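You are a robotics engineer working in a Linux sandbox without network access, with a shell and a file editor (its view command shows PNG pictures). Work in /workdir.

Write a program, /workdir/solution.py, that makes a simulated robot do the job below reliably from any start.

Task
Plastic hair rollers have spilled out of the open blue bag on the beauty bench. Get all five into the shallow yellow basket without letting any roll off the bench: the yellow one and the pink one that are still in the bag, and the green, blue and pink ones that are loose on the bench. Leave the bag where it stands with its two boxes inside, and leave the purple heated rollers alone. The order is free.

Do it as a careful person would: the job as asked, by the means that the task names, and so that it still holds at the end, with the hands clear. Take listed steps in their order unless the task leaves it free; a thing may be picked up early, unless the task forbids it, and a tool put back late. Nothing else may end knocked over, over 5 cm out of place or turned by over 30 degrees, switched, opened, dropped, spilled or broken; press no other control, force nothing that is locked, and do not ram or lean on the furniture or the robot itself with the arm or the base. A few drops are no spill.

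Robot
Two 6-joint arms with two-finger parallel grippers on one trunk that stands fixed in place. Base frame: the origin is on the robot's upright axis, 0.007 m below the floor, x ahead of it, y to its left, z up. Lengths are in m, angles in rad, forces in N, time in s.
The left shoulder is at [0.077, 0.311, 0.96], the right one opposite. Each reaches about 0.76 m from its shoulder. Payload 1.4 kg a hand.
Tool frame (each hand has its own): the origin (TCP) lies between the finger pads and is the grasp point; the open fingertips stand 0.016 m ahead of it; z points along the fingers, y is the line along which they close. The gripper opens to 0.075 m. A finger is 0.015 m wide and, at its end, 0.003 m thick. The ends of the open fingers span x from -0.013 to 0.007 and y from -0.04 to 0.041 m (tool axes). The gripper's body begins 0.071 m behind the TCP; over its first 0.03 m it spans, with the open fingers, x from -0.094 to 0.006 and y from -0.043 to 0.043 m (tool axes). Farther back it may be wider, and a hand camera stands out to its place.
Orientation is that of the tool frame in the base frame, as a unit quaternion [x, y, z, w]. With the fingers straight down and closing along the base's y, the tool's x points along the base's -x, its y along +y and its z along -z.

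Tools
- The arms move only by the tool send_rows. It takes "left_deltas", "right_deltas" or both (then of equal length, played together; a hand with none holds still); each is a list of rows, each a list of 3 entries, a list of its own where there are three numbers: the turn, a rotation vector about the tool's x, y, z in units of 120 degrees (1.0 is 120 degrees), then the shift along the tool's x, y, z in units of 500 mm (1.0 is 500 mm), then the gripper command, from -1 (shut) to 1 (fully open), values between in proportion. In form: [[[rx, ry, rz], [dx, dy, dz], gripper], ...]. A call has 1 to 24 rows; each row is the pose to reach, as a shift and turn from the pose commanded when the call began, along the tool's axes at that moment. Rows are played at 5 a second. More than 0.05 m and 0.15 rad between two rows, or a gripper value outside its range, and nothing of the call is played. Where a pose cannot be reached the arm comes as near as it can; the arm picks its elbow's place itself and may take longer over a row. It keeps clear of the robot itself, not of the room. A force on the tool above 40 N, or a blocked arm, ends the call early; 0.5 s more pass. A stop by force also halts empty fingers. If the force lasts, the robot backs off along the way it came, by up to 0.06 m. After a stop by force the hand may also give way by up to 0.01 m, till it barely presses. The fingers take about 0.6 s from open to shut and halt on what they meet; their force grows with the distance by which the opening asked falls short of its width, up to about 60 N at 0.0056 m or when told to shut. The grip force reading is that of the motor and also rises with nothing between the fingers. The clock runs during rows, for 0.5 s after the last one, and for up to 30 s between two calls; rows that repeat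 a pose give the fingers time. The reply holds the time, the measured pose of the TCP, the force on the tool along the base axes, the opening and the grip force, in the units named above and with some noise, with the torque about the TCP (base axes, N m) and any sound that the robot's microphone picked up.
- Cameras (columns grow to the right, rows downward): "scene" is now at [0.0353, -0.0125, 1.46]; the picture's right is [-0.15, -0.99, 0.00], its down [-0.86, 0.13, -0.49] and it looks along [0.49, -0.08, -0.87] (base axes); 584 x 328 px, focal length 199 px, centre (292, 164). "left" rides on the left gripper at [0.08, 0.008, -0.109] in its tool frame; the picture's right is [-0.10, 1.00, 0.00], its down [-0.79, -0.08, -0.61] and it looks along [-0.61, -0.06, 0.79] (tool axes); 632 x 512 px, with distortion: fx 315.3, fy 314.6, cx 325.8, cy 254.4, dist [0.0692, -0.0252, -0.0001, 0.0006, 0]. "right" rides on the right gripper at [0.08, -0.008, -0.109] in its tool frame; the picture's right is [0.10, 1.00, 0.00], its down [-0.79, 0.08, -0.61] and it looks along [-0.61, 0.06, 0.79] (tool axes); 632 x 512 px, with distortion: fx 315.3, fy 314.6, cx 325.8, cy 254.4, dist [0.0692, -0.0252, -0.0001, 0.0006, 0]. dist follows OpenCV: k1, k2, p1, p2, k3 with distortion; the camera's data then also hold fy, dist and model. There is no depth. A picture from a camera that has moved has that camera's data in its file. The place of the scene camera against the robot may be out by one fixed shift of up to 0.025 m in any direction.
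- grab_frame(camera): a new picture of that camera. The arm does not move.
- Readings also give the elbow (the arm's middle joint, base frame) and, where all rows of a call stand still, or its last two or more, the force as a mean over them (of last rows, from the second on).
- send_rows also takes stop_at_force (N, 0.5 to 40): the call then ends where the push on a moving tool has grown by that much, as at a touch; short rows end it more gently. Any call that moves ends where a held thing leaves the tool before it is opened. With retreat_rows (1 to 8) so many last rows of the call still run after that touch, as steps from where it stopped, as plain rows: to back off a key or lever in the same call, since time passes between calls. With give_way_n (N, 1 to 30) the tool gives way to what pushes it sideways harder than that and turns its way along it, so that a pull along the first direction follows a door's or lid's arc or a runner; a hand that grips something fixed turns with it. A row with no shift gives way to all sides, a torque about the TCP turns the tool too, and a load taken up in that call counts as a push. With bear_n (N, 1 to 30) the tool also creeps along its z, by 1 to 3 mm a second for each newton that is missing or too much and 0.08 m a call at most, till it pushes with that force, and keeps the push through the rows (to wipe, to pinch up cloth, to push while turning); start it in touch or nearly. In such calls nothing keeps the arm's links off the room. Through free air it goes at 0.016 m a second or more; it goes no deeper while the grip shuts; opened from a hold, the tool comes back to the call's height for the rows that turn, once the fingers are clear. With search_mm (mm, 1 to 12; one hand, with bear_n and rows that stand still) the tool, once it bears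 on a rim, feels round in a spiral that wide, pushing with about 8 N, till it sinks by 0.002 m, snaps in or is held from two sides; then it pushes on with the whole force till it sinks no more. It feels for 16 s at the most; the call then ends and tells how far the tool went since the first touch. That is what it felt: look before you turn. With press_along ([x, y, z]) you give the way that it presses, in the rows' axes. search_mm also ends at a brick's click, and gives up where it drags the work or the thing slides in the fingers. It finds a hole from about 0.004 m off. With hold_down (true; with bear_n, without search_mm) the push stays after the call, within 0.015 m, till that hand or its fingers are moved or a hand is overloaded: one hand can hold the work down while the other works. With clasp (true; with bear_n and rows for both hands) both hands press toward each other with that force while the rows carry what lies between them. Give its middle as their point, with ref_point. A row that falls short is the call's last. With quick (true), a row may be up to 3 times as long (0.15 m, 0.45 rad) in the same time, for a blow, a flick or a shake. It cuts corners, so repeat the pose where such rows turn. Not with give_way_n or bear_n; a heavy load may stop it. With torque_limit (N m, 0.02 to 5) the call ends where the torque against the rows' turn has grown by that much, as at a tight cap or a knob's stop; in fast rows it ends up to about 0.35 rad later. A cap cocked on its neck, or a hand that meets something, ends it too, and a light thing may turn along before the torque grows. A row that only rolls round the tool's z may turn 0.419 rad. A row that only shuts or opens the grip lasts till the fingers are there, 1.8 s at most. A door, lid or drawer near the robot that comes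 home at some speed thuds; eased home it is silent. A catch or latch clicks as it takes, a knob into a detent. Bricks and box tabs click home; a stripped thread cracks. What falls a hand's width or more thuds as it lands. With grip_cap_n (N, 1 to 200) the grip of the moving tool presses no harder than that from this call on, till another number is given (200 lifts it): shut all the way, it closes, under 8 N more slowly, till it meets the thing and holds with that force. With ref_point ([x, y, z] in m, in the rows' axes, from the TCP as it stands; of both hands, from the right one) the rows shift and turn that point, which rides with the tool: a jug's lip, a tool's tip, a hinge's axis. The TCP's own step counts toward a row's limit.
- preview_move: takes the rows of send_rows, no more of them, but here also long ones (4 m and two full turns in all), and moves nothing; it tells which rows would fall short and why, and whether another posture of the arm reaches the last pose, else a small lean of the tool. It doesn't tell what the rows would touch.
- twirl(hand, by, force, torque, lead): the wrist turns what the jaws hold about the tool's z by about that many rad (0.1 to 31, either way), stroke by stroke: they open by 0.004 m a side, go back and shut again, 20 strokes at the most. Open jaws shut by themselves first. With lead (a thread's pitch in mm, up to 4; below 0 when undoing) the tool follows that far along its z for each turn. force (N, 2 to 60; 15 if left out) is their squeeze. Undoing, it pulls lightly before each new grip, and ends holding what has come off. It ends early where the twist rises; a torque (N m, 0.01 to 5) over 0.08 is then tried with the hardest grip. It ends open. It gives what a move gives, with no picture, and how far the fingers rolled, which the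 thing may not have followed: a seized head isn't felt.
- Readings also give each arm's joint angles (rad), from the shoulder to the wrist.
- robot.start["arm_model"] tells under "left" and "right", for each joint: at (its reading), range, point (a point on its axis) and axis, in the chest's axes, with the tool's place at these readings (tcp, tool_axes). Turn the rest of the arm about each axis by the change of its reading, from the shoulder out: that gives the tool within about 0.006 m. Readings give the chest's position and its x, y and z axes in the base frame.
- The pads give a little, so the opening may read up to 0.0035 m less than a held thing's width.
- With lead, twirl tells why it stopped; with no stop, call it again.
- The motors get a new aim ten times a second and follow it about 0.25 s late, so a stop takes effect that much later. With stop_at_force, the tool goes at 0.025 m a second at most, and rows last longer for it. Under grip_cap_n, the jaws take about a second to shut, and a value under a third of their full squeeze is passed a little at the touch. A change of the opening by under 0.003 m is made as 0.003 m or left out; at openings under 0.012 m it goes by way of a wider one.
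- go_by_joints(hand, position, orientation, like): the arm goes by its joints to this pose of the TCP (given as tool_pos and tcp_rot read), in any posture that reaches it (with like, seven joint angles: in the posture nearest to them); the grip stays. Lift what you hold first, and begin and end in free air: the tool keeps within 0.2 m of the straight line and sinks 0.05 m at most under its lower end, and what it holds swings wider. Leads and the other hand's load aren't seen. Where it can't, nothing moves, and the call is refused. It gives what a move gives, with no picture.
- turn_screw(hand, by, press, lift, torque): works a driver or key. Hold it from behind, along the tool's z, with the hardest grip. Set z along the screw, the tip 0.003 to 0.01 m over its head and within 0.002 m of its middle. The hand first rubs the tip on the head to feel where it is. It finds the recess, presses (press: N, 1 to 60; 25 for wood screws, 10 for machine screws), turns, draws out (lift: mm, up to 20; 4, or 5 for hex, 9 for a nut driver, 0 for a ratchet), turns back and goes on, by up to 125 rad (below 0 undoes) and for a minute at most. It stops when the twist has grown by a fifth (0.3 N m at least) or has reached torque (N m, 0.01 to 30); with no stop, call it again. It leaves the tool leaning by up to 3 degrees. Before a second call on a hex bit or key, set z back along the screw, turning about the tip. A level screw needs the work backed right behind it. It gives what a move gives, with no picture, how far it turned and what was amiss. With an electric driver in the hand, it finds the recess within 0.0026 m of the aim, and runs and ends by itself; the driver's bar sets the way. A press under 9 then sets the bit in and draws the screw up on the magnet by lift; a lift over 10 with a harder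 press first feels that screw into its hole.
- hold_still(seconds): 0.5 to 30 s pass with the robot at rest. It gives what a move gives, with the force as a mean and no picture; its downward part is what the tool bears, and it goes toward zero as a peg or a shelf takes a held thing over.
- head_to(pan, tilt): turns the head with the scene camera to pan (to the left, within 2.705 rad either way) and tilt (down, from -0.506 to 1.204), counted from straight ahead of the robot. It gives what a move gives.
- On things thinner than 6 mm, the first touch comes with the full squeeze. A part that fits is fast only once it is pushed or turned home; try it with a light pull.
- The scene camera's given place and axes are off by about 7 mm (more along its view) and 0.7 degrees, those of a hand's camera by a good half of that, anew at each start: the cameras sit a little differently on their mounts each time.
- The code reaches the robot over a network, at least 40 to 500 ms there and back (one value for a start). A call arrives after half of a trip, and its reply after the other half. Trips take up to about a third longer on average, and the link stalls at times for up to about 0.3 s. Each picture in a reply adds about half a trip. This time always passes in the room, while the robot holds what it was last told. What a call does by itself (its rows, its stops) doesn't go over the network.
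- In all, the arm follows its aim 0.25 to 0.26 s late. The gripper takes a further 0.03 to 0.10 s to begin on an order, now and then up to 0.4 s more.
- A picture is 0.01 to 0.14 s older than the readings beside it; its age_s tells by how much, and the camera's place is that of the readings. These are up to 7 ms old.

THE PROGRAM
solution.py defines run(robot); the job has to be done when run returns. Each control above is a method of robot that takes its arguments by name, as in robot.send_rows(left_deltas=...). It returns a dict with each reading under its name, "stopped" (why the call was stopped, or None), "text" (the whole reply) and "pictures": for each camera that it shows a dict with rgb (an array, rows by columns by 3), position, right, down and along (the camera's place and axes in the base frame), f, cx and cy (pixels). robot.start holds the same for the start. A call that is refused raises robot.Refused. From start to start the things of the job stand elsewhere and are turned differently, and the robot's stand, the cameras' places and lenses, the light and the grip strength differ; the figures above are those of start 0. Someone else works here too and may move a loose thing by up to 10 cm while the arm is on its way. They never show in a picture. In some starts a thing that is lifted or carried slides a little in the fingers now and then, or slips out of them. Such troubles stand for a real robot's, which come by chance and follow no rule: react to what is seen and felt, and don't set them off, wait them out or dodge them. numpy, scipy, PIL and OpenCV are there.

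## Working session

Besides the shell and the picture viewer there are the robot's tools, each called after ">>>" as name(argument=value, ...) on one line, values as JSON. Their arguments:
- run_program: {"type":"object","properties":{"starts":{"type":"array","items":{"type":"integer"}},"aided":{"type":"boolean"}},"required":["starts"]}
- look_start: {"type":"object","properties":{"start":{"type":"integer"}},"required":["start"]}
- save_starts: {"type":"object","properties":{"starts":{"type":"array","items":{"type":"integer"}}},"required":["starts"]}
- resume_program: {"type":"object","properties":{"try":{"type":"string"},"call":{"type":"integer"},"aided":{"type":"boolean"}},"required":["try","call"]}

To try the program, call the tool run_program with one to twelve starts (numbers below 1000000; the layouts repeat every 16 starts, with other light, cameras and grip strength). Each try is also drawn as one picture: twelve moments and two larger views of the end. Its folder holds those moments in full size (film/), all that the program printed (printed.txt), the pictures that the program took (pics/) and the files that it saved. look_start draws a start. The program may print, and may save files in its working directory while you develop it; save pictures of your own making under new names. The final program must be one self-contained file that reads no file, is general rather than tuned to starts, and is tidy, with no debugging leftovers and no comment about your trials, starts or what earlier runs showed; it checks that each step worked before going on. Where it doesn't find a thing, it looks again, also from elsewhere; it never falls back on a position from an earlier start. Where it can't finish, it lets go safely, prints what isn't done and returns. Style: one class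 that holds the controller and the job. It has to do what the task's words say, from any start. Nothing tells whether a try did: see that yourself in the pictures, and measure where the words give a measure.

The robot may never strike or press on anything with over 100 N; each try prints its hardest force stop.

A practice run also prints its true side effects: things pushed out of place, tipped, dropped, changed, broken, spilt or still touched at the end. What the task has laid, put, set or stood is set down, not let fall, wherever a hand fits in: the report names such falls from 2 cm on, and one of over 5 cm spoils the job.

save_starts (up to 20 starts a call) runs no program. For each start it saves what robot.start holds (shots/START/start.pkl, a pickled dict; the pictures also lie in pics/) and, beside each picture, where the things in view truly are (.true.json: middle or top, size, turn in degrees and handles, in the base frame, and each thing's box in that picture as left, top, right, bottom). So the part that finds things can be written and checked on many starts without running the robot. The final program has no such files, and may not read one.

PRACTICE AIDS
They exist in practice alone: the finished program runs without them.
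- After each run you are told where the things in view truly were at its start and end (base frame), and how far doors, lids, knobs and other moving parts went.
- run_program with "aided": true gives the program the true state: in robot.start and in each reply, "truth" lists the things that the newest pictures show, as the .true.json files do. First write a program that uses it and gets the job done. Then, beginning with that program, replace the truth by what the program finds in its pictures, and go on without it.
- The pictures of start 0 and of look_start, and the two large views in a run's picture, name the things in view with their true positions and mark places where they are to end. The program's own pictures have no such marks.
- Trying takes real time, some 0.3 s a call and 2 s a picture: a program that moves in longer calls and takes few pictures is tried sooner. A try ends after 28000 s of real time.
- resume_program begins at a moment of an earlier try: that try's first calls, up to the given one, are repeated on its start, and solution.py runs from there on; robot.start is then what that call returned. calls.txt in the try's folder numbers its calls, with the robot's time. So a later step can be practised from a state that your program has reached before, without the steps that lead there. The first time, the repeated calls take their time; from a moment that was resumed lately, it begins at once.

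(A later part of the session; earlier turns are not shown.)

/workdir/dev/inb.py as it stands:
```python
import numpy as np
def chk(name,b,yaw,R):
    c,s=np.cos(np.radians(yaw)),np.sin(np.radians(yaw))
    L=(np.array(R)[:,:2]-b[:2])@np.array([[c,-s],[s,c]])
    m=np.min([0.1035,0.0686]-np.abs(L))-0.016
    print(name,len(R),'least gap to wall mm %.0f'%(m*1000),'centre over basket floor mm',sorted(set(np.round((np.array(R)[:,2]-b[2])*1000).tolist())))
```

View /workdir/runs/026_start814037/film.png

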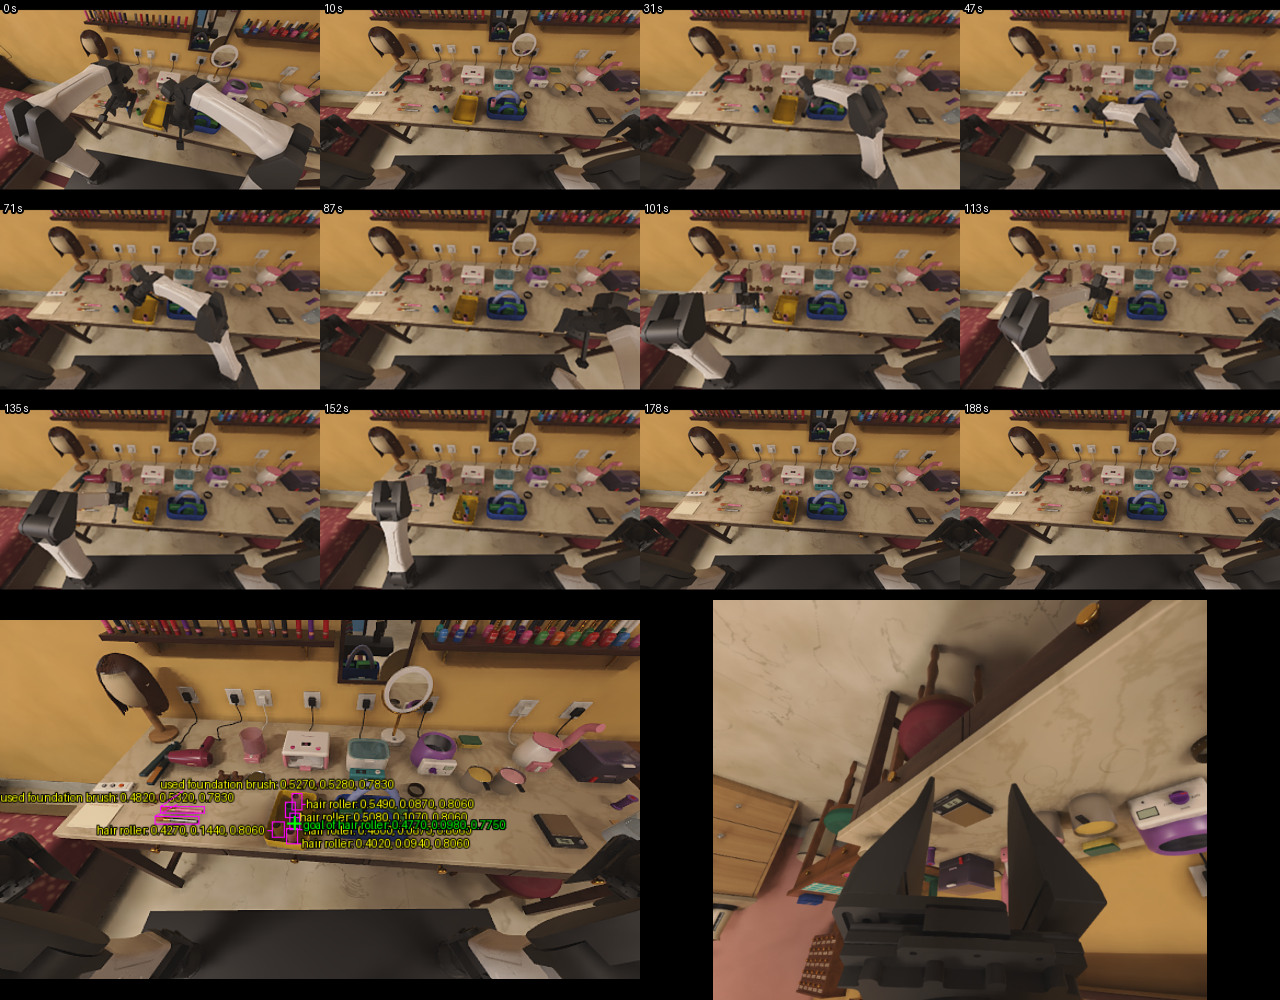

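>>> run_program(starts=[913980,458989,429278,100383,991920,142913,239490,750067,665116,941533,76318,2575])

```text
start 913980: the program ran to its end; ended at 169 s after 91 calls; force stops 0; side effects: none; picture: runs/027_start913980/film.png
truly, at the start (base frame, m): hair roller middle [0.374, 0.215, 0.808], turned 90.0 degrees; peg basket top [0.397, -0.01, 0.781], turned -4.0 degrees; hair roller middle [0.489, 0.3, 0.808], turned 138.0 degrees; hair roller middle [0.395, 0.149, 0.808], turned -137.0 degrees; hair roller middle [0.421, -0.148, 0.876], turned 89.0 degrees; hair roller middle [0.413, -0.34, 0.892], turned 82.0 degrees; prayer beads box middle [0.412, -0.166, 0.816], turned 89.0 degrees; used foundation brush middle [0.391, 0.477, 0.79], turned 89.0 degrees; baby bag middle [0.42, -0.243, 0.879], turned 89.0 degrees; peg basket middle [0.397, -0.01, 0.803], turned -4.0 degrees; used foundation brush middle [0.436, 0.476, 0.79], turned 89.0 degrees; laundry soap box middle [0.41, -0.291, 0.825], turned 82.0 degrees; gel nail on its stand middle [0.581, -0.027, 0.795], turned 89.0 degrees; gel nail on its stand middle [0.582, 0.028, 0.795], turned 89.0 degrees; practice pad middle [0.401, 0.798, 0.781], turned -91.0 degrees; border henna block middle [0.61, 0.367, 0.804], turned 89.0 degrees
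truly, at the end (base frame, m): hair roller middle [0.455, -0.027, 0.812], turned 76.0 degrees; peg basket top [0.397, -0.01, 0.781], turned -4.0 degrees; hair roller middle [0.396, -0.023, 0.812], turned 110.0 degrees; hair roller middle [0.441, 0.024, 0.812], turned 166.0 degrees; hair roller middle [0.324, -0.019, 0.812], turned 127.0 degrees; hair roller middle [0.355, 0.02, 0.812], turned 115.0 degrees; used foundation brush middle [0.391, 0.477, 0.79], turned 89.0 degrees; used foundation brush middle [0.436, 0.476, 0.79], turned 89.0 degrees; laundry soap box middle [0.411, -0.291, 0.825], turned 80.0 degrees; baby bag middle [0.42, -0.243, 0.879], turned 89.0 degrees; practice pad middle [0.401, 0.798, 0.781], turned -91.0 degrees
truly, parts that move: beauty bench first drawer slides from 0 (shut) to 311 (open) mm: 0 at the start, 0 to 0 on the way, 0 at the end; ultrasonic cleaner start key slides from 0 (shut) to 3 (open) mm: -0 at the start, -0 to -0 on the way, -0 at the end; beauty bench second drawer slides from 0 (shut) to 311 (open) mm: 0 at the start, 0 to 0 on the way, 0 at the end; nail lamp 60 second key slides from 0 (shut) to 3 (open) mm: -0 at the start, -0 to -0 on the way, -0 at the end; beauty bench third drawer slides from 0 (shut) to 311 (open) mm: 0 at the start, 0 to 0 on the way, 0 at the end; wax warmer dial turns from 0 (shut) to 160 (open) degrees: 0 at the start, 0 to 0 on the way, 0 at the end; ultrasonic cleaner lid turns from 0 (shut) to 105 (open) degrees: -0 at the start, -0 to -0 on the way, -0 at the end; nail lamp 30 second key slides from 0 (shut) to 3 (open) mm: -0 at the start, -0 to -0 on the way, -0 at the end
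All five rollers are in the basket.

start 458989: the program ran to its end; ended at 181 s after 95 calls; force stops 0; side effects: none; picture: runs/027_start458989/film.png
truly, at the start (base frame, m): hair roller middle [0.402, 0.189, 0.8], turned 92.0 degrees; peg basket top [0.466, 0.028, 0.773], turned 179.0 degrees; hair roller middle [0.55, 0.299, 0.8], turned -167.0 degrees; hair roller middle [0.528, 0.252, 0.8], turned -180.0 degrees; hair roller middle [0.462, -0.137, 0.868], turned 89.0 degrees; hair roller middle [0.455, -0.329, 0.884], turned 82.0 degrees; prayer beads box middle [0.453, -0.155, 0.808], turned 89.0 degrees; peg basket middle [0.466, 0.028, 0.795], turned 179.0 degrees; baby bag middle [0.461, -0.232, 0.871], turned 89.0 degrees; laundry soap box middle [0.452, -0.28, 0.817], turned 82.0 degrees; gel nail on its stand middle [0.623, 0.095, 0.787], turned 89.0 degrees; gel nail on its stand middle [0.622, 0.04, 0.787], turned 89.0 degrees; gel nail on its stand middle [0.621, -0.015, 0.787], turned 89.0 degrees; dish of henna paste middle [0.646, 0.234, 0.781], turned 89.0 degrees; beauty bench second drawer middle [0.527, 0.039, 0.66], slid to 0.0 (shut 0.0, open 0.311); used foundation brush middle [0.429, 0.487, 0.782], turned 89.0 degrees
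truly, at the end (base frame, m): hair roller middle [0.45, 0.016, 0.804], turned 75.0 degrees; peg basket top [0.466, 0.028, 0.773], turned 179.0 degrees; hair roller middle [0.523, 0.001, 0.804], turned 117.0 degrees; hair roller middle [0.509, 0.053, 0.804], turned 79.0 degrees; hair roller middle [0.393, 0.015, 0.804], turned 128.0 degrees; hair roller middle [0.422, 0.056, 0.804], turned 110.0 degrees; used foundation brush middle [0.429, 0.487, 0.782], turned 89.0 degrees; used foundation brush middle [0.474, 0.487, 0.782], turned 89.0 degrees; laundry soap box middle [0.452, -0.28, 0.817], turned 81.0 degrees; baby bag middle [0.461, -0.232, 0.871], turned 89.0 degrees
truly, parts that move: beauty bench second drawer slides from 0 (shut) to 311 (open) mm: 0 at the start, 0 to 0 on the way, 0 at the end; ultrasonic cleaner start key slides from 0 (shut) to 3 (open) mm: -0 at the start, -0 to -0 on the way, -0 at the end; beauty bench third drawer slides from 0 (shut) to 311 (open) mm: 0 at the start, 0 to 0 on the way, 0 at the end; wax warmer dial turns from 0 (shut) to 160 (open) degrees: 0 at the start, 0 to 0 on the way, 0 at the end; ultrasonic cleaner lid turns from 0 (shut) to 105 (open) degrees: -0 at the start, -0 to -0 on the way, -0 at the end; nail lamp 30 second key slides from 0 (shut) to 3 (open) mm: -0 at the start, -0 to -0 on the way, -0 at the end; nail lamp 60 second key slides from 0 (shut) to 3 (open) mm: -0 at the start, -0 to -0 on the way, -0 at the end; brush washer key slides from 0 (shut) to 3 (open) mm: -0 at the start, -0 to -0 on the way, -0 at the end
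All five rollers are in the basket.

start 429278: the program ran to its end; ended at 174 s after 92 calls; force stops 0; side effects: none; picture: runs/027_start429278/film.png
truly, at the start (base frame, m): hair roller middle [0.413, 0.196, 0.806], turned 76.0 degrees; peg basket top [0.475, 0.048, 0.779], turned -26.0 degrees; hair roller middle [0.579, 0.263, 0.806], turned -124.0 degrees; hair roller middle [0.41, 0.303, 0.806], turned 56.0 degrees; hair roller middle [0.488, -0.164, 0.874], turned 89.0 degrees; hair roller middle [0.481, -0.356, 0.889], turned 82.0 degrees; peg basket middle [0.475, 0.048, 0.801], turned -26.0 degrees; prayer beads box middle [0.479, -0.182, 0.814], turned 89.0 degrees; baby bag middle [0.487, -0.259, 0.877], turned 89.0 degrees; laundry soap box middle [0.478, -0.307, 0.822], turned 82.0 degrees; gel nail on its stand middle [0.65, 0.068, 0.792], turned 89.0 degrees; used foundation brush middle [0.456, 0.461, 0.787], turned 89.0 degrees; gel nail on its stand middle [0.649, 0.013, 0.792], turned 89.0 degrees; gel nail on its stand middle [0.647, -0.042, 0.792], turned 89.0 degrees; dish of henna paste middle [0.673, 0.207, 0.786], turned 89.0 degrees
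truly, at the end (base frame, m): hair roller middle [0.442, 0.048, 0.81], turned 94.0 degrees; peg basket top [0.475, 0.048, 0.779], turned -26.0 degrees; hair roller middle [0.551, 0.041, 0.81], turned -146.0 degrees; hair roller middle [0.415, 0.089, 0.81], turned 35.0 degrees; hair roller middle [0.512, 0.057, 0.81], turned 170.0 degrees; hair roller middle [0.473, 0.007, 0.81], turned 115.0 degrees; used foundation brush middle [0.456, 0.461, 0.787], turned 89.0 degrees; used foundation brush middle [0.501, 0.46, 0.787], turned 89.0 degrees; laundry soap box middle [0.478, -0.307, 0.822], turned 80.0 degrees
truly, parts that move: beauty bench second drawer slides from 0 (shut) to 311 (open) mm: 0 at the start, 0 to 0 on the way, 0 at the end; ultrasonic cleaner start key slides from 0 (shut) to 3 (open) mm: -0 at the start, -0 to -0 on the way, -0 at the end; nail lamp 60 second key slides from 0 (shut) to 3 (open) mm: -0 at the start, -0 to -0 on the way, -0 at the end; nail lamp 30 second key slides from 0 (shut) to 3 (open) mm: -0 at the start, -0 to -0 on the way, -0 at the end; nail lamp tray slides from 0 (shut) to 110 (open) mm: 0 at the start, 0 to 0 on the way, 0 at the end; beauty bench third drawer slides from 0 (shut) to 311 (open) mm: 0 at the start, 0 to 0 on the way, 0 at the end; wax warmer dial turns from 0 (shut) to 160 (open) degrees: 0 at the start, 0 to 0 on the way, 0 at the end; ultrasonic cleaner lid turns from 0 (shut) to 105 (open) degrees: -0 at the start, -0 to -0 on the way, -0 at the end
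All five rollers are in the basket.

start 100383: the program ran to its end; ended at 167 s after 89 calls; force stops 0; side effects: none; picture: runs/027_start100383/film.png
truly, at the start (base frame, m): hair roller middle [0.395, 0.201, 0.809], turned -72.0 degrees; peg basket top [0.458, 0.08, 0.782], turned 173.0 degrees; hair roller middle [0.543, 0.355, 0.809], turned 63.0 degrees; hair roller middle [0.501, 0.228, 0.809], turned -61.0 degrees; hair roller middle [0.485, -0.099, 0.877], turned 88.0 degrees; hair roller middle [0.474, -0.291, 0.893], turned 81.0 degrees; prayer beads box middle [0.476, -0.117, 0.817], turned 88.0 degrees; baby bag middle [0.483, -0.194, 0.88], turned 88.0 degrees; peg basket middle [0.458, 0.08, 0.804], turned 173.0 degrees; laundry soap box middle [0.472, -0.242, 0.826], turned 81.0 degrees; used foundation brush middle [0.466, 0.526, 0.791], turned 88.0 degrees; used foundation brush middle [0.511, 0.524, 0.791], turned 88.0 degrees; gel nail on its stand middle [0.647, 0.019, 0.795], turned 88.0 degrees
truly, at the end (base frame, m): hair roller middle [0.468, 0.066, 0.813], turned 34.0 degrees; peg basket top [0.458, 0.08, 0.782], turned 173.0 degrees; hair roller middle [0.388, 0.116, 0.813], turned 32.0 degrees; hair roller middle [0.447, 0.105, 0.813], turned -109.0 degrees; hair roller middle [0.517, 0.086, 0.813], turned 146.0 degrees; hair roller middle [0.412, 0.048, 0.813], turned 131.0 degrees; used foundation brush middle [0.466, 0.526, 0.791], turned 88.0 degrees; used foundation brush middle [0.511, 0.524, 0.791], turned 88.0 degrees; laundry soap box middle [0.473, -0.242, 0.826], turned 79.0 degrees
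truly, parts that move: ultrasonic cleaner start key slides from 0 (shut) to 3 (open) mm: -0 at the start, -0 to -0 on the way, -0 at the end; beauty bench second drawer slides from 0 (shut) to 311 (open) mm: 0 at the start, 0 to 0 on the way, 0 at the end; nail lamp 60 second key slides from 0 (shut) to 3 (open) mm: -0 at the start, -0 to -0 on the way, -0 at the end; nail lamp 30 second key slides from 0 (shut) to 3 (open) mm: -0 at the start, -0 to -0 on the way, -0 at the end; beauty bench third drawer slides from 0 (shut) to 311 (open) mm: 0 at the start, 0 to 0 on the way, 0 at the end; wax warmer dial turns from 0 (shut) to 160 (open) degrees: 0 at the start, 0 to 0 on the way, 0 at the end; ultrasonic cleaner lid turns from 0 (shut) to 105 (open) degrees: -0 at the start, -0 to -0 on the way, -0 at the end; nail lamp tray slides from 0 (shut) to 110 (open) mm: 0 at the start, 0 to 0 on the way, 0 at the end
All five rollers are in the basket.

start 991920: the program ran to its end; ended at 211 s after 98 calls; force stops 0; side effects: none; picture: runs/027_start991920/film.png
truly, at the start (base frame, m): hair roller middle [0.572, 0.121, 0.816], turned 50.0 degrees; peg basket top [0.577, -0.03, 0.789], turned -178.0 degrees; hair roller middle [0.737, 0.103, 0.816], turned 101.0 degrees; hair roller middle [0.63, 0.301, 0.816], turned -119.0 degrees; hair roller middle [0.583, -0.195, 0.884], turned 92.0 degrees; used foundation brush middle [0.513, 0.426, 0.797], turned 92.0 degrees; used foundation brush middle [0.558, 0.428, 0.797], turned 92.0 degrees; prayer beads box middle [0.575, -0.214, 0.824], turned 93.0 degrees; peg basket middle [0.577, -0.03, 0.811], turned -178.0 degrees; baby bag middle [0.588, -0.29, 0.887], turned 92.0 degrees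; practice pad middle [0.501, 0.747, 0.789], turned -88.0 degrees
truly, at the end (base frame, m): hair roller middle [0.521, -0.048, 0.82], turned 33.0 degrees; peg basket top [0.577, -0.03, 0.789], turned -178.0 degrees; hair roller middle [0.592, -0.006, 0.82], turned 38.0 degrees; hair roller middle [0.518, 0.002, 0.82], turned 165.0 degrees; hair roller middle [0.62, -0.042, 0.82], turned 157.0 degrees; hair roller middle [0.577, -0.056, 0.82], turned 65.0 degrees; used foundation brush middle [0.513, 0.426, 0.797], turned 92.0 degrees
truly, parts that move: beauty bench second drawer slides from 0 (shut) to 311 (open) mm: 0 at the start, 0 to 0 on the way, 0 at the end; ultrasonic cleaner start key slides from 0 (shut) to 3 (open) mm: -0 at the start, -0 to -0 on the way, -0 at the end; nail lamp 60 second key slides from 0 (shut) to 3 (open) mm: -0 at the start, -0 to -0 on the way, -0 at the end; ultrasonic cleaner lid turns from 0 (shut) to 105 (open) degrees: -0 at the start, -0 to -0 on the way, -0 at the end; nail lamp 30 second key slides from 0 (shut) to 3 (open) mm: -0 at the start, -0 to -0 on the way, -0 at the end; beauty bench third drawer slides from 0 (shut) to 311 (open) mm: 0 at the start, 0 to 0 on the way, 0 at the end; wax warmer dial turns from 0 (shut) to 160 (open) degrees: 0 at the start, 0 to 0 on the way, 0 at the end; brush washer key slides from 0 (shut) to 3 (open) mm: -0 at the start, -0 to -0 on the way, -0 at the end
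All five rollers are in the basket.

start 142913: the program ran to its end; ended at 183 s after 96 calls; force stops 0; side effects: none; picture: runs/027_start142913/film.png
truly, at the start (base frame, m): hair roller middle [0.41, 0.346, 0.819], turned 78.0 degrees; peg basket top [0.469, 0.14, 0.792], turned 16.0 degrees; hair roller middle [0.539, 0.3, 0.819], turned -84.0 degrees; hair roller middle [0.441, 0.403, 0.819], turned -171.0 degrees; hair roller middle [0.502, -0.047, 0.887], turned 94.0 degrees; hair roller middle [0.514, -0.238, 0.903], turned 86.0 degrees; laundry soap box middle [0.503, -0.19, 0.835], turned 87.0 degrees; baby bag middle [0.509, -0.141, 0.89], turned 94.0 degrees; prayer beads box middle [0.494, -0.065, 0.827], turned 94.0 degrees; tarnished ring middle [0.671, -0.248, 0.793], turned 94.0 degrees; beauty bench third drawer middle [0.587, -0.409, 0.679], slid to 0.0 (shut 0.0, open 0.311); tarnished bangle middle [0.687, -0.33, 0.799], turned 94.0 degrees; used foundation brush middle [0.416, 0.573, 0.8], turned 94.0 degrees; used foundation brush middle [0.461, 0.576, 0.8], turned 94.0 degrees; wax warmer dial middle [0.781, -0.402, 0.827], turned to 0.0 degrees (shut 0.0, open 160.0); ultrasonic cleaner middle [0.802, -0.123, 0.831], turned -86.0 degrees
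truly, at the end (base frame, m): hair roller middle [0.477, 0.114, 0.823], turned 21.0 degrees; peg basket top [0.469, 0.14, 0.792], turned 16.0 degrees; hair roller middle [0.499, 0.187, 0.823], turned -143.0 degrees; hair roller middle [0.528, 0.144, 0.823], turned 170.0 degrees; hair roller middle [0.403, 0.109, 0.823], turned 148.0 degrees; hair roller middle [0.438, 0.143, 0.823], turned 83.0 degrees; used foundation brush middle [0.416, 0.573, 0.8], turned 94.0 degrees; used foundation brush middle [0.461, 0.576, 0.8], turned 94.0 degrees
truly, parts that move: beauty bench third drawer slides from 0 (shut) to 311 (open) mm: 0 at the start, 0 to 0 on the way, 0 at the end; wax warmer dial turns from 0 (shut) to 160 (open) degrees: 0 at the start, 0 to 0 on the way, 0 at the end; beauty bench second drawer slides from 0 (shut) to 311 (open) mm: 0 at the start, 0 to 0 on the way, 0 at the end; ultrasonic cleaner start key slides from 0 (shut) to 3 (open) mm: -0 at the start, -0 to -0 on the way, -0 at the end; nail lamp 60 second key slides from 0 (shut) to 3 (open) mm: -0 at the start, -0 to -0 on the way, -0 at the end; nail lamp 30 second key slides from 0 (shut) to 3 (open) mm: -0 at the start, -0 to -0 on the way, -0 at the end; ultrasonic cleaner lid turns from 0 (shut) to 105 (open) degrees: -0 at the start, -0 to -0 on the way, -0 at the end; brush washer key slides from 0 (shut) to 3 (open) mm: -0 at the start, -0 to -0 on the way, -0 at the end
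All five rollers are in the basket.

start 239490: the program ran to its end; ended at 173 s after 94 calls; force stops 0; side effects: none; picture: runs/027_start239490/film.png
truly, at the start (base frame, m): hair roller middle [0.442, 0.348, 0.808], turned 46.0 degrees; peg basket top [0.517, 0.073, 0.781], turned 2.0 degrees; hair roller middle [0.535, 0.205, 0.808], turned -90.0 degrees; hair roller middle [0.607, 0.416, 0.808], turned 114.0 degrees; hair roller middle [0.517, -0.07, 0.876], turned 91.0 degrees; hair roller middle [0.515, -0.262, 0.892], turned 83.0 degrees; laundry soap box middle [0.51, -0.213, 0.824], turned 83.0 degrees; baby bag middle [0.519, -0.165, 0.879], turned 90.0 degrees; prayer beads box middle [0.508, -0.088, 0.816], turned 91.0 degrees; tarnished bangle middle [0.686, -0.364, 0.788], turned 90.0 degrees; beauty bench third drawer middle [0.582, -0.436, 0.668], slid to 0.0 (shut 0.0, open 0.311); used foundation brush middle [0.467, 0.554, 0.789], turned 90.0 degrees; used foundation brush middle [0.512, 0.554, 0.789], turned 90.0 degrees; peg basket middle [0.517, 0.073, 0.803], turned 2.0 degrees; ultrasonic cleaner middle [0.812, -0.163, 0.82], turned -90.0 degrees
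truly, at the end (base frame, m): hair roller middle [0.519, 0.047, 0.812], turned -20.0 degrees; peg basket top [0.517, 0.073, 0.781], turned 2.0 degrees; hair roller middle [0.576, 0.051, 0.812], turned -84.0 degrees; hair roller middle [0.56, 0.1, 0.812], turned 50.0 degrees; hair roller middle [0.446, 0.062, 0.812], turned 128.0 degrees; hair roller middle [0.487, 0.085, 0.812], turned 82.0 degrees; used foundation brush middle [0.467, 0.554, 0.789], turned 90.0 degrees; used foundation brush middle [0.512, 0.554, 0.789], turned 90.0 degrees
truly, parts that move: beauty bench third drawer slides from 0 (shut) to 311 (open) mm: 0 at the start, 0 to 0 on the way, 0 at the end; ultrasonic cleaner start key slides from 0 (shut) to 3 (open) mm: -0 at the start, -0 to -0 on the way, -0 at the end; beauty bench second drawer slides from 0 (shut) to 311 (open) mm: 0 at the start, 0 to 0 on the way, 0 at the end; nail lamp 60 second key slides from 0 (shut) to 3 (open) mm: -0 at the start, -0 to -0 on the way, -0 at the end; ultrasonic cleaner lid turns from 0 (shut) to 105 (open) degrees: -0 at the start, -0 to -0 on the way, -0 at the end; wax warmer dial turns from 0 (shut) to 160 (open) degrees: 0 at the start, 0 to 0 on the way, 0 at the end; brush washer key slides from 0 (shut) to 3 (open) mm: -0 at the start, -0 to -0 on the way, -0 at the end; beauty bench first drawer slides from 0 (shut) to 311 (open) mm: 0 at the start, 0 to 0 on the way, 0 at the end
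All five rollers are in the basket.

start 750067: the program ran to its end; ended at 211 s after 95 calls; force stops 0; side effects: none; picture: runs/027_start750067/film.png
truly, at the start (base frame, m): hair roller middle [0.381, 0.223, 0.81], turned 129.0 degrees; peg basket top [0.432, 0.05, 0.783], turned -93.0 degrees; hair roller middle [0.472, 0.236, 0.81], turned 94.0 degrees; hair roller middle [0.541, 0.36, 0.81], turned -119.0 degrees; hair roller middle [0.496, -0.128, 0.878], turned 92.0 degrees; hair roller middle [0.497, -0.32, 0.894], turned 84.0 degrees; peg basket middle [0.432, 0.05, 0.805], turned -93.0 degrees; prayer beads box middle [0.487, -0.146, 0.818], turned 92.0 degrees; baby bag middle [0.499, -0.223, 0.881], turned 92.0 degrees; laundry soap box middle [0.492, -0.271, 0.827], turned 84.0 degrees; used foundation brush middle [0.434, 0.495, 0.792], turned 92.0 degrees; gel nail on its stand middle [0.646, 0.111, 0.797], turned 92.0 degrees; gel nail on its stand middle [0.649, 0.001, 0.797], turned 92.0 degrees; used foundation brush middle [0.479, 0.496, 0.792], turned 92.0 degrees
truly, at the end (base frame, m): hair roller middle [0.442, -0.009, 0.814], turned 74.0 degrees; peg basket top [0.432, 0.05, 0.783], turned -93.0 degrees; hair roller middle [0.4, 0.108, 0.814], turned 90.0 degrees; hair roller middle [0.393, -0.007, 0.814], turned -139.0 degrees; hair roller middle [0.448, 0.106, 0.814], turned 180.0 degrees; hair roller middle [0.432, 0.053, 0.814], turned 98.0 degrees; used foundation brush middle [0.434, 0.495, 0.792], turned 92.0 degrees; used foundation brush middle [0.479, 0.496, 0.792], turned 92.0 degrees; laundry soap box middle [0.492, -0.271, 0.827], turned 83.0 degrees
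truly, parts that move: ultrasonic cleaner start key slides from 0 (shut) to 3 (open) mm: -0 at the start, -0 to -0 on the way, -0 at the end; beauty bench second drawer slides from 0 (shut) to 311 (open) mm: 0 at the start, 0 to 0 on the way, 0 at the end; nail lamp 60 second key slides from 0 (shut) to 3 (open) mm: -0 at the start, -0 to -0 on the way, -0 at the end; beauty bench third drawer slides from 0 (shut) to 311 (open) mm: 0 at the start, 0 to 0 on the way, 0 at the end; wax warmer dial turns from 0 (shut) to 160 (open) degrees: 0 at the start, 0 to 0 on the way, 0 at the end; ultrasonic cleaner lid turns from 0 (shut) to 105 (open) degrees: -0 at the start, -0 to -0 on the way, -0 at the end; nail lamp 30 second key slides from 0 (shut) to 3 (open) mm: -0 at the start, -0 to -0 on the way, -0 at the end; brush washer key slides from 0 (shut) to 3 (open) mm: -0 at the start, -0 to -0 on the way, -0 at the end
All five rollers are in the basket.

start 665116: the program ran to its end; ended at 181 s after 94 calls; force stops 0; side effects: none; picture: runs/027_start665116/film.png
truly, at the start (base frame, m): hair roller middle [0.374, 0.215, 0.807], turned 90.0 degrees; peg basket top [0.397, -0.01, 0.78], turned -4.0 degrees; hair roller middle [0.489, 0.3, 0.807], turned 138.0 degrees; hair roller middle [0.395, 0.149, 0.807], turned -137.0 degrees; hair roller middle [0.421, -0.148, 0.875], turned 89.0 degrees; hair roller middle [0.413, -0.34, 0.891], turned 82.0 degrees; prayer beads box middle [0.412, -0.166, 0.815], turned 89.0 degrees; baby bag middle [0.42, -0.243, 0.878], turned 89.0 degrees; peg basket middle [0.397, -0.01, 0.802], turned -4.0 degrees; laundry soap box middle [0.41, -0.291, 0.824], turned 82.0 degrees; gel nail on its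 stand middle [0.583, 0.083, 0.793], turned 89.0 degrees; dish of henna paste middle [0.607, 0.223, 0.787], turned 89.0 degrees; used foundation brush middle [0.391, 0.477, 0.789], turned 89.0 degrees; gel nail on its stand middle [0.582, 0.028, 0.793], turned 89.0 degrees; gel nail on its stand middle [0.581, -0.027, 0.793], turned 89.0 degrees; used foundation brush middle [0.436, 0.476, 0.789], turned 89.0 degrees
truly, at the end (base frame, m): hair roller middle [0.395, -0.04, 0.811], turned 52.0 degrees; peg basket top [0.397, -0.01, 0.78], turned -4.0 degrees; hair roller middle [0.442, 0.024, 0.811], turned 67.0 degrees; hair roller middle [0.454, -0.028, 0.811], turned -136.0 degrees; hair roller middle [0.324, -0.019, 0.811], turned 126.0 degrees; hair roller middle [0.37, 0.016, 0.811], turned 114.0 degrees; used foundation brush middle [0.391, 0.477, 0.789], turned 89.0 degrees; used foundation brush middle [0.436, 0.476, 0.789], turned 89.0 degrees; laundry soap box middle [0.411, -0.291, 0.824], turned 80.0 degrees; baby bag middle [0.42, -0.243, 0.878], turned 89.0 degrees; practice pad middle [0.401, 0.798, 0.78], turned -91.0 degrees
truly, parts that move: ultrasonic cleaner start key slides from 0 (shut) to 3 (open) mm: -0 at the start, -0 to -0 on the way, -0 at the end; beauty bench second drawer slides from 0 (shut) to 311 (open) mm: 0 at the start, 0 to 0 on the way, 0 at the end; nail lamp 60 second key slides from 0 (shut) to 3 (open) mm: -0 at the start, -0 to -0 on the way, -0 at the end; beauty bench third drawer slides from 0 (shut) to 311 (open) mm: 0 at the start, 0 to 0 on the way, 0 at the end; wax warmer dial turns from 0 (shut) to 160 (open) degrees: 0 at the start, 0 to 0 on the way, 0 at the end; ultrasonic cleaner lid turns from 0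 (shut) to 105 (open) degrees: -0 at the start, -0 to -0 on the way, -0 at the end; nail lamp 30 second key slides from 0 (shut) to 3 (open) mm: -0 at the start, -0 to -0 on the way, -0 at the end; brush washer key slides from 0 (shut) to 3 (open) mm: -0 at the start, -0 to -0 on the way, -0 at the end
All five rollers are in the basket.

start 941533: the program ran to its end; ended at 179 s after 94 calls; force stops 0; side effects: none; picture: runs/027_start941533/film.png
truly, at the start (base frame, m): hair roller middle [0.402, 0.189, 0.802], turned 92.0 degrees; peg basket top [0.466, 0.028, 0.775], turned 179.0 degrees; hair roller middle [0.55, 0.299, 0.802], turned -167.0 degrees; hair roller middle [0.528, 0.252, 0.802], turned -180.0 degrees; hair roller middle [0.462, -0.137, 0.87], turned 89.0 degrees; hair roller middle [0.455, -0.329, 0.886], turned 82.0 degrees; prayer beads box middle [0.453, -0.155, 0.81], turned 89.0 degrees; baby bag middle [0.461, -0.232, 0.873], turned 89.0 degrees; peg basket middle [0.466, 0.028, 0.797], turned 179.0 degrees; laundry soap box middle [0.452, -0.28, 0.819], turned 82.0 degrees; gel nail on its stand middle [0.623, 0.095, 0.788], turned 89.0 degrees; gel nail on its stand middle [0.622, 0.04, 0.788], turned 89.0 degrees; dish of henna paste middle [0.646, 0.235, 0.782], turned 89.0 degrees; used foundation brush middle [0.428, 0.488, 0.784], turned 89.0 degrees; gel nail on its stand middle [0.621, -0.015, 0.788], turned 89.0 degrees; beauty bench second drawer middle [0.527, 0.039, 0.662], slid to 0.0 (shut 0.0, open 0.311)
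truly, at the end (base frame, m): hair roller middle [0.45, 0.016, 0.806], turned 74.0 degrees; peg basket top [0.466, 0.028, 0.775], turned 179.0 degrees; hair roller middle [0.524, 0.002, 0.806], turned 115.0 degrees; hair roller middle [0.509, 0.052, 0.806], turned 79.0 degrees; hair roller middle [0.394, 0.015, 0.806], turned 124.0 degrees; hair roller middle [0.424, 0.057, 0.806], turned 109.0 degrees; used foundation brush middle [0.428, 0.488, 0.784], turned 89.0 degrees; used foundation brush middle [0.473, 0.487, 0.784], turned 89.0 degrees; laundry soap box middle [0.453, -0.28, 0.819], turned 81.0 degrees
truly, parts that move: beauty bench second drawer slides from 0 (shut) to 311 (open) mm: 0 at the start, 0 to 0 on the way, 0 at the end; ultrasonic cleaner start key slides from 0 (shut) to 3 (open) mm: -0 at the start, -0 to -0 on the way, -0 at the end; beauty bench third drawer slides from 0 (shut) to 311 (open) mm: 0 at the start, 0 to 0 on the way, 0 at the end; wax warmer dial turns from 0 (shut) to 160 (open) degrees: 0 at the start, 0 to 0 on the way, 0 at the end; ultrasonic cleaner lid turns from 0 (shut) to 105 (open) degrees: -0 at the start, -0 to -0 on the way, -0 at the end; nail lamp 30 second key slides from 0 (shut) to 3 (open) mm: -0 at the start, -0 to -0 on the way, -0 at the end; nail lamp 60 second key slides from 0 (shut) to 3 (open) mm: -0 at the start, -0 to -0 on the way, -0 at the end; brush washer key slides from 0 (shut) to 3 (open) mm: -0 at the start, -0 to -0 on the way, -0 at the end
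All five rollers are in the basket.

start 76318: the program ran to its end; ended at 168 s after 93 calls; force stops 0; side effects: none; picture: runs/027_start76318/film.png
truly, at the start (base frame, m): hair roller middle [0.413, 0.196, 0.81], turned 76.0 degrees; peg basket top [0.475, 0.048, 0.783], turned -26.0 degrees; hair roller middle [0.579, 0.263, 0.81], turned -124.0 degrees; hair roller middle [0.41, 0.303, 0.81], turned 56.0 degrees; hair roller middle [0.488, -0.164, 0.878], turned 89.0 degrees; hair roller middle [0.481, -0.356, 0.894], turned 82.0 degrees; prayer beads box middle [0.479, -0.182, 0.818], turned 89.0 degrees; used foundation brush middle [0.456, 0.461, 0.792], turned 89.0 degrees; baby bag middle [0.487, -0.259, 0.882], turned 89.0 degrees; peg basket middle [0.475, 0.048, 0.805], turned -26.0 degrees; used foundation brush middle [0.501, 0.46, 0.792], turned 89.0 degrees; laundry soap box middle [0.478, -0.307, 0.827], turned 82.0 degrees; practice pad middle [0.465, 0.782, 0.783], turned -91.0 degrees; gel nail on its stand middle [0.647, -0.042, 0.797], turned 89.0 degrees
truly, at the end (base frame, m): hair roller middle [0.5, 0.062, 0.814], turned 127.0 degrees; peg basket top [0.475, 0.048, 0.783], turned -26.0 degrees; hair roller middle [0.522, 0.013, 0.814], turned -167.0 degrees; hair roller middle [0.415, 0.091, 0.814], turned 31.0 degrees; hair roller middle [0.455, 0.072, 0.814], turned 160.0 degrees; hair roller middle [0.434, 0.027, 0.814], turned 112.0 degrees; used foundation brush middle [0.456, 0.461, 0.792], turned 89.0 degrees; used foundation brush middle [0.501, 0.46, 0.792], turned 89.0 degrees; laundry soap box middle [0.478, -0.307, 0.827], turned 81.0 degrees; baby bag middle [0.487, -0.259, 0.882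], turned 89.0 degrees
truly, parts that move: beauty bench second drawer slides from 0 (shut) to 311 (open) mm: 0 at the start, 0 to 0 on the way, 0 at the end; ultrasonic cleaner start key slides from 0 (shut) to 3 (open) mm: -0 at the start, -0 to -0 on the way, -0 at the end; nail lamp 60 second key slides from 0 (shut) to 3 (open) mm: -0 at the start, -0 to -0 on the way, -0 at the end; ultrasonic cleaner lid turns from 0 (shut) to 105 (open) degrees: -0 at the start, -0 to -0 on the way, -0 at the end; nail lamp 30 second key slides from 0 (shut) to 3 (open) mm: -0 at the start, -0 to -0 on the way, -0 at the end; beauty bench third drawer slides from 0 (shut) to 311 (open) mm: 0 at the start, 0 to 0 on the way, 0 at the end; wax warmer dial turns from 0 (shut) to 160 (open) degrees: 0 at the start, 0 to 0 on the way, 0 at the end; beauty bench first drawer slides from 0 (shut) to 311 (open) mm: 0 at the start, 0 to 0 on the way, 0 at the end
All five rollers are in the basket.

start 2575: the program ran to its end; ended at 185 s after 91 calls; force stops 0; side effects: none; picture: runs/027_start2575/film.png
truly, at the start (base frame, m): hair roller middle [0.395, 0.201, 0.811], turned -72.0 degrees; peg basket top [0.458, 0.08, 0.784], turned 173.0 degrees; hair roller middle [0.543, 0.355, 0.811], turned 63.0 degrees; hair roller middle [0.501, 0.228, 0.811], turned -61.0 degrees; hair roller middle [0.486, -0.099, 0.879], turned 88.0 degrees; hair roller middle [0.477, -0.299, 0.895], turned 81.0 degrees; laundry soap box middle [0.473, -0.242, 0.828], turned 81.0 degrees; baby bag middle [0.483, -0.194, 0.882], turned 88.0 degrees; prayer beads box middle [0.477, -0.117, 0.819], turned 88.0 degrees; tarnished bangle middle [0.64, -0.401, 0.791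], turned 88.0 degrees; beauty bench third drawer middle [0.532, -0.469, 0.671], slid to 0.0 (shut 0.0, open 0.311); used foundation brush middle [0.466, 0.526, 0.793], turned 88.0 degrees; used foundation brush middle [0.511, 0.524, 0.793], turned 88.0 degrees; peg basket middle [0.458, 0.08, 0.806], turned 173.0 degrees; ultrasonic cleaner middle [0.776, -0.206, 0.824], turned -92.0 degrees; ultrasonic cleaner lid middle [0.796, -0.207, 0.871], turned to -0.0 degrees (shut 0.0, open 105.0)
truly, at the end (base frame, m): hair roller middle [0.456, 0.067, 0.815], turned -123.0 degrees; peg basket top [0.458, 0.08, 0.784], turned 173.0 degrees; hair roller middle [0.389, 0.114, 0.815], turned 65.0 degrees; hair roller middle [0.433, 0.106, 0.815], turned -111.0 degrees; hair roller middle [0.515, 0.085, 0.815], turned 139.0 degrees; hair roller middle [0.395, 0.048, 0.815], turned 135.0 degrees; used foundation brush middle [0.466, 0.526, 0.793], turned 88.0 degrees; used foundation brush middle [0.511, 0.524, 0.793], turned 88.0 degrees; laundry soap box middle [0.473, -0.242, 0.828], turned 79.0 degrees
truly, parts that move: beauty bench third drawer slides from 0 (shut) to 311 (open) mm: 0 at the start, 0 to 0 on the way, 0 at the end; ultrasonic cleaner lid turns from 0 (shut) to 105 (open) degrees: -0 at the start, -0 to -0 on the way, -0 at the end; beauty bench second drawer slides from 0 (shut) to 311 (open) mm: 0 at the start, 0 to 0 on the way, 0 at the end; nail lamp 60 second key slides from 0 (shut) to 3 (open) mm: -0 at the start, -0 to -0 on the way, -0 at the end; nail lamp tray slides from 0 (shut) to 110 (open) mm: 0 at the start, 0 to 0 on the way, 0 at the end; nail lamp 30 second key slides from 0 (shut) to 3 (open) mm: -0 at the start, -0 to -0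 on the way, -0 at the end; wax warmer dial turns from 0 (shut) to 160 (open) degrees: 0 at the start, 0 to 0 on the way, 0 at the end; ultrasonic cleaner start key slides from 0 (shut) to 3 (open) mm: -0 at the start, -0 to -0 on the way, -0 at the end
All five rollers are in the basket.
```

```bash
cd /workdir/dev; python3 - <<'E'
from inb import *
def c(n,b,y,z,R): chk(n,np.array(b),y,[r+[z] for r in R])
c(913980,[0.397,-0.01,0.781],-4,0.812,[[0.455,-0.027],[0.396,-0.023],[0.441,0.024],[0.324,-0.019],[0.355,0.02]])
c(458989,[0.466,0.028,0.773],179,0.804,[[0.45,0.016],[0.523,0.001],[0.509,0.053],[0.393,0.015],[0.422,0.056]])
c(429278,[0.475,0.048,0.779],-26,0.81,[[0.442,0.048],[0.551,0.041],[0.415,0.089],[0.512,0.057],[0.473,0.007]])
c(100383,[0.458,0.08,0.782],173,0.813,[[0.468,0.066],[0.388,0.116],[0.447,0.105],[0.517,0.086],[0.412,0.048]])
c(991920,[0.577,-0.03,0.789],-178,0.82,[[0.521,-0.048],[0.592,-0.006],[0.518,0.002],[0.62,-0.042],[0.577,-0.056]])
c(142913,[0.469,0.14,0.792],16,0.823,[[0.477,0.114],[0.499,0.187],[0.528,0.144],[0.403,0.109],[0.438,0.143]])
c(239490,[0.517,0.073,0.781],2,0.812,[[0.519,0.047],[0.576,0.051],[0.56,0.1],[0.446,0.062],[0.487,0.085]])
c(750067,[0.432,0.05,0.783],-93,0.814,[[0.442,-0.009],[0.4,0.108],[0.393,-0.007],[0.448,0.106],[0.432,0.053]])
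c(665116,[0.397,-0.01,0.78],-4,0.811,[[0.395,-0.04],[0.442,0.024],[0.454,-0.028],[0.324,-0.019],[0.37,0.016]])
c(941533,[0.466,0.028,0.775],179,0.806,[[0.45,0.016],[0.524,0.002],[0.509,0.052],[0.394,0.015],[0.424,0.057]])
c(76318,[0.475,0.048,0.783],-26,0.814,[[0.5,0.062],[0.522,0.013],[0.415,0.091],[0.455,0.072],[0.434,0.027]])
c(2575,[0.458,0.08,0.784],173,0.815,[[0.456,0.067],[0.389,0.114],[0.433,0.106],[0.515,0.085],[0.395,0.048]])
E
cd /workdir; cmp solution.py runs/027_start2575/solution.py && cmp solution.py runs/026_start79553/solution.py && echo same; grep -n '#' solution.py; grep -ihE 'stop|slip|thud|left the|refus' runs/02[67]_*/calls.txt | cut -c1-160 | head; head -c 600 runs/027_start2575/calls.txt
```

```text
913980 5 least gap to wall mm 15 centre over basket floor mm [31.0]
458989 5 least gap to wall mm 15 centre over basket floor mm [31.0]
429278 5 least gap to wall mm 15 centre over basket floor mm [31.0]
100383 5 least gap to wall mm 14 centre over basket floor mm [31.0]
991920 5 least gap to wall mm 19 centre over basket floor mm [31.0]
142913 5 least gap to wall mm 16 centre over basket floor mm [31.0]
239490 5 least gap to wall mm 16 centre over basket floor mm [31.0]
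750067 5 least gap to wall mm 17 centre over basket floor mm [31.0]
665116 5 least gap to wall mm 15 centre over basket floor mm [31.0]
941533 5 least gap to wall mm 16 centre over basket floor mm [31.0]
76318 5 least gap to wall mm 15 centre over basket floor mm [31.0]
2575 5 least gap to wall mm 13 centre over basket floor mm [31.0]
same
20:# How far friction makes each joint trail its command.
35:# Half length, half width, corner radius and height of the rim.
38:# The boxes in the bag's frame: middle, turn, half length and width, height of the top.
40:# Hue from, hue to, saturation from, saturation to; a second range is the colour in the basket's yellow glow.
52:# Red, green and blue of the bench, the wall, the basket, the bag's handle and the rollers, and of the robot's hands.
56:# Cross sections of a finger from its tip back: tool z, least tool x, thickness.
205:    # Kinematics
257:    # Pictures
373:    # Fitting outlines
399:        change -= 0.92 * own * np.sum(change * own, 1, keepdims=True)  # mere shading is no edge
432:    # The filter
491:    # Finding things
584:        habit = 0.05 if view.arm or roller.fell else 0.3  # the head's picture is too coarse to tell poses well apart
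702:    # Clearance
747:        room = np.minimum(gap.min(1), 0.006 + 0.6 * loose.min(1).clip(0))  # the clutter is only roughly known
753:    # Planning
941:    # Moving
953:            self.reading = self.robot.hold_still(seconds=1.0)  # emptied jaws need a moment to shut
1020:    # The job
1 4.9 s send_rows
2 8.1 s send_rows
3 9.5 s head_to
4 9.8 s grab_frame
5 18.3 s send_rows
6 18.6 s grab_frame
7 23.4 s send_rows
8 23.8 s grab_frame
9 25.8 s send_rows
10 27.6 s send_rows
11 27.9 s grab_frame
12 29.6 s send_rows
13 32.9 s send_rows
14 34.5 s send_rows
15 40.5 s send_rows
16 40.7 s grab_frame
17 42.6 s send_rows
18 44.2 s send_rows
19 45.5 s send_rows
20 46.9 s send_rows
21 49.1 s send_rows
22 49.4 s grab_frame
23 56.0 s send_rows
24 56.3 s grab_frame
25 58.1 s send_rows
26 60.0 s send_rows
27 60.3 s grab_frame
28 61.7 s send_rows
29 65.1 s send_rows
30 66.7 s send_rows
31 73.7
```

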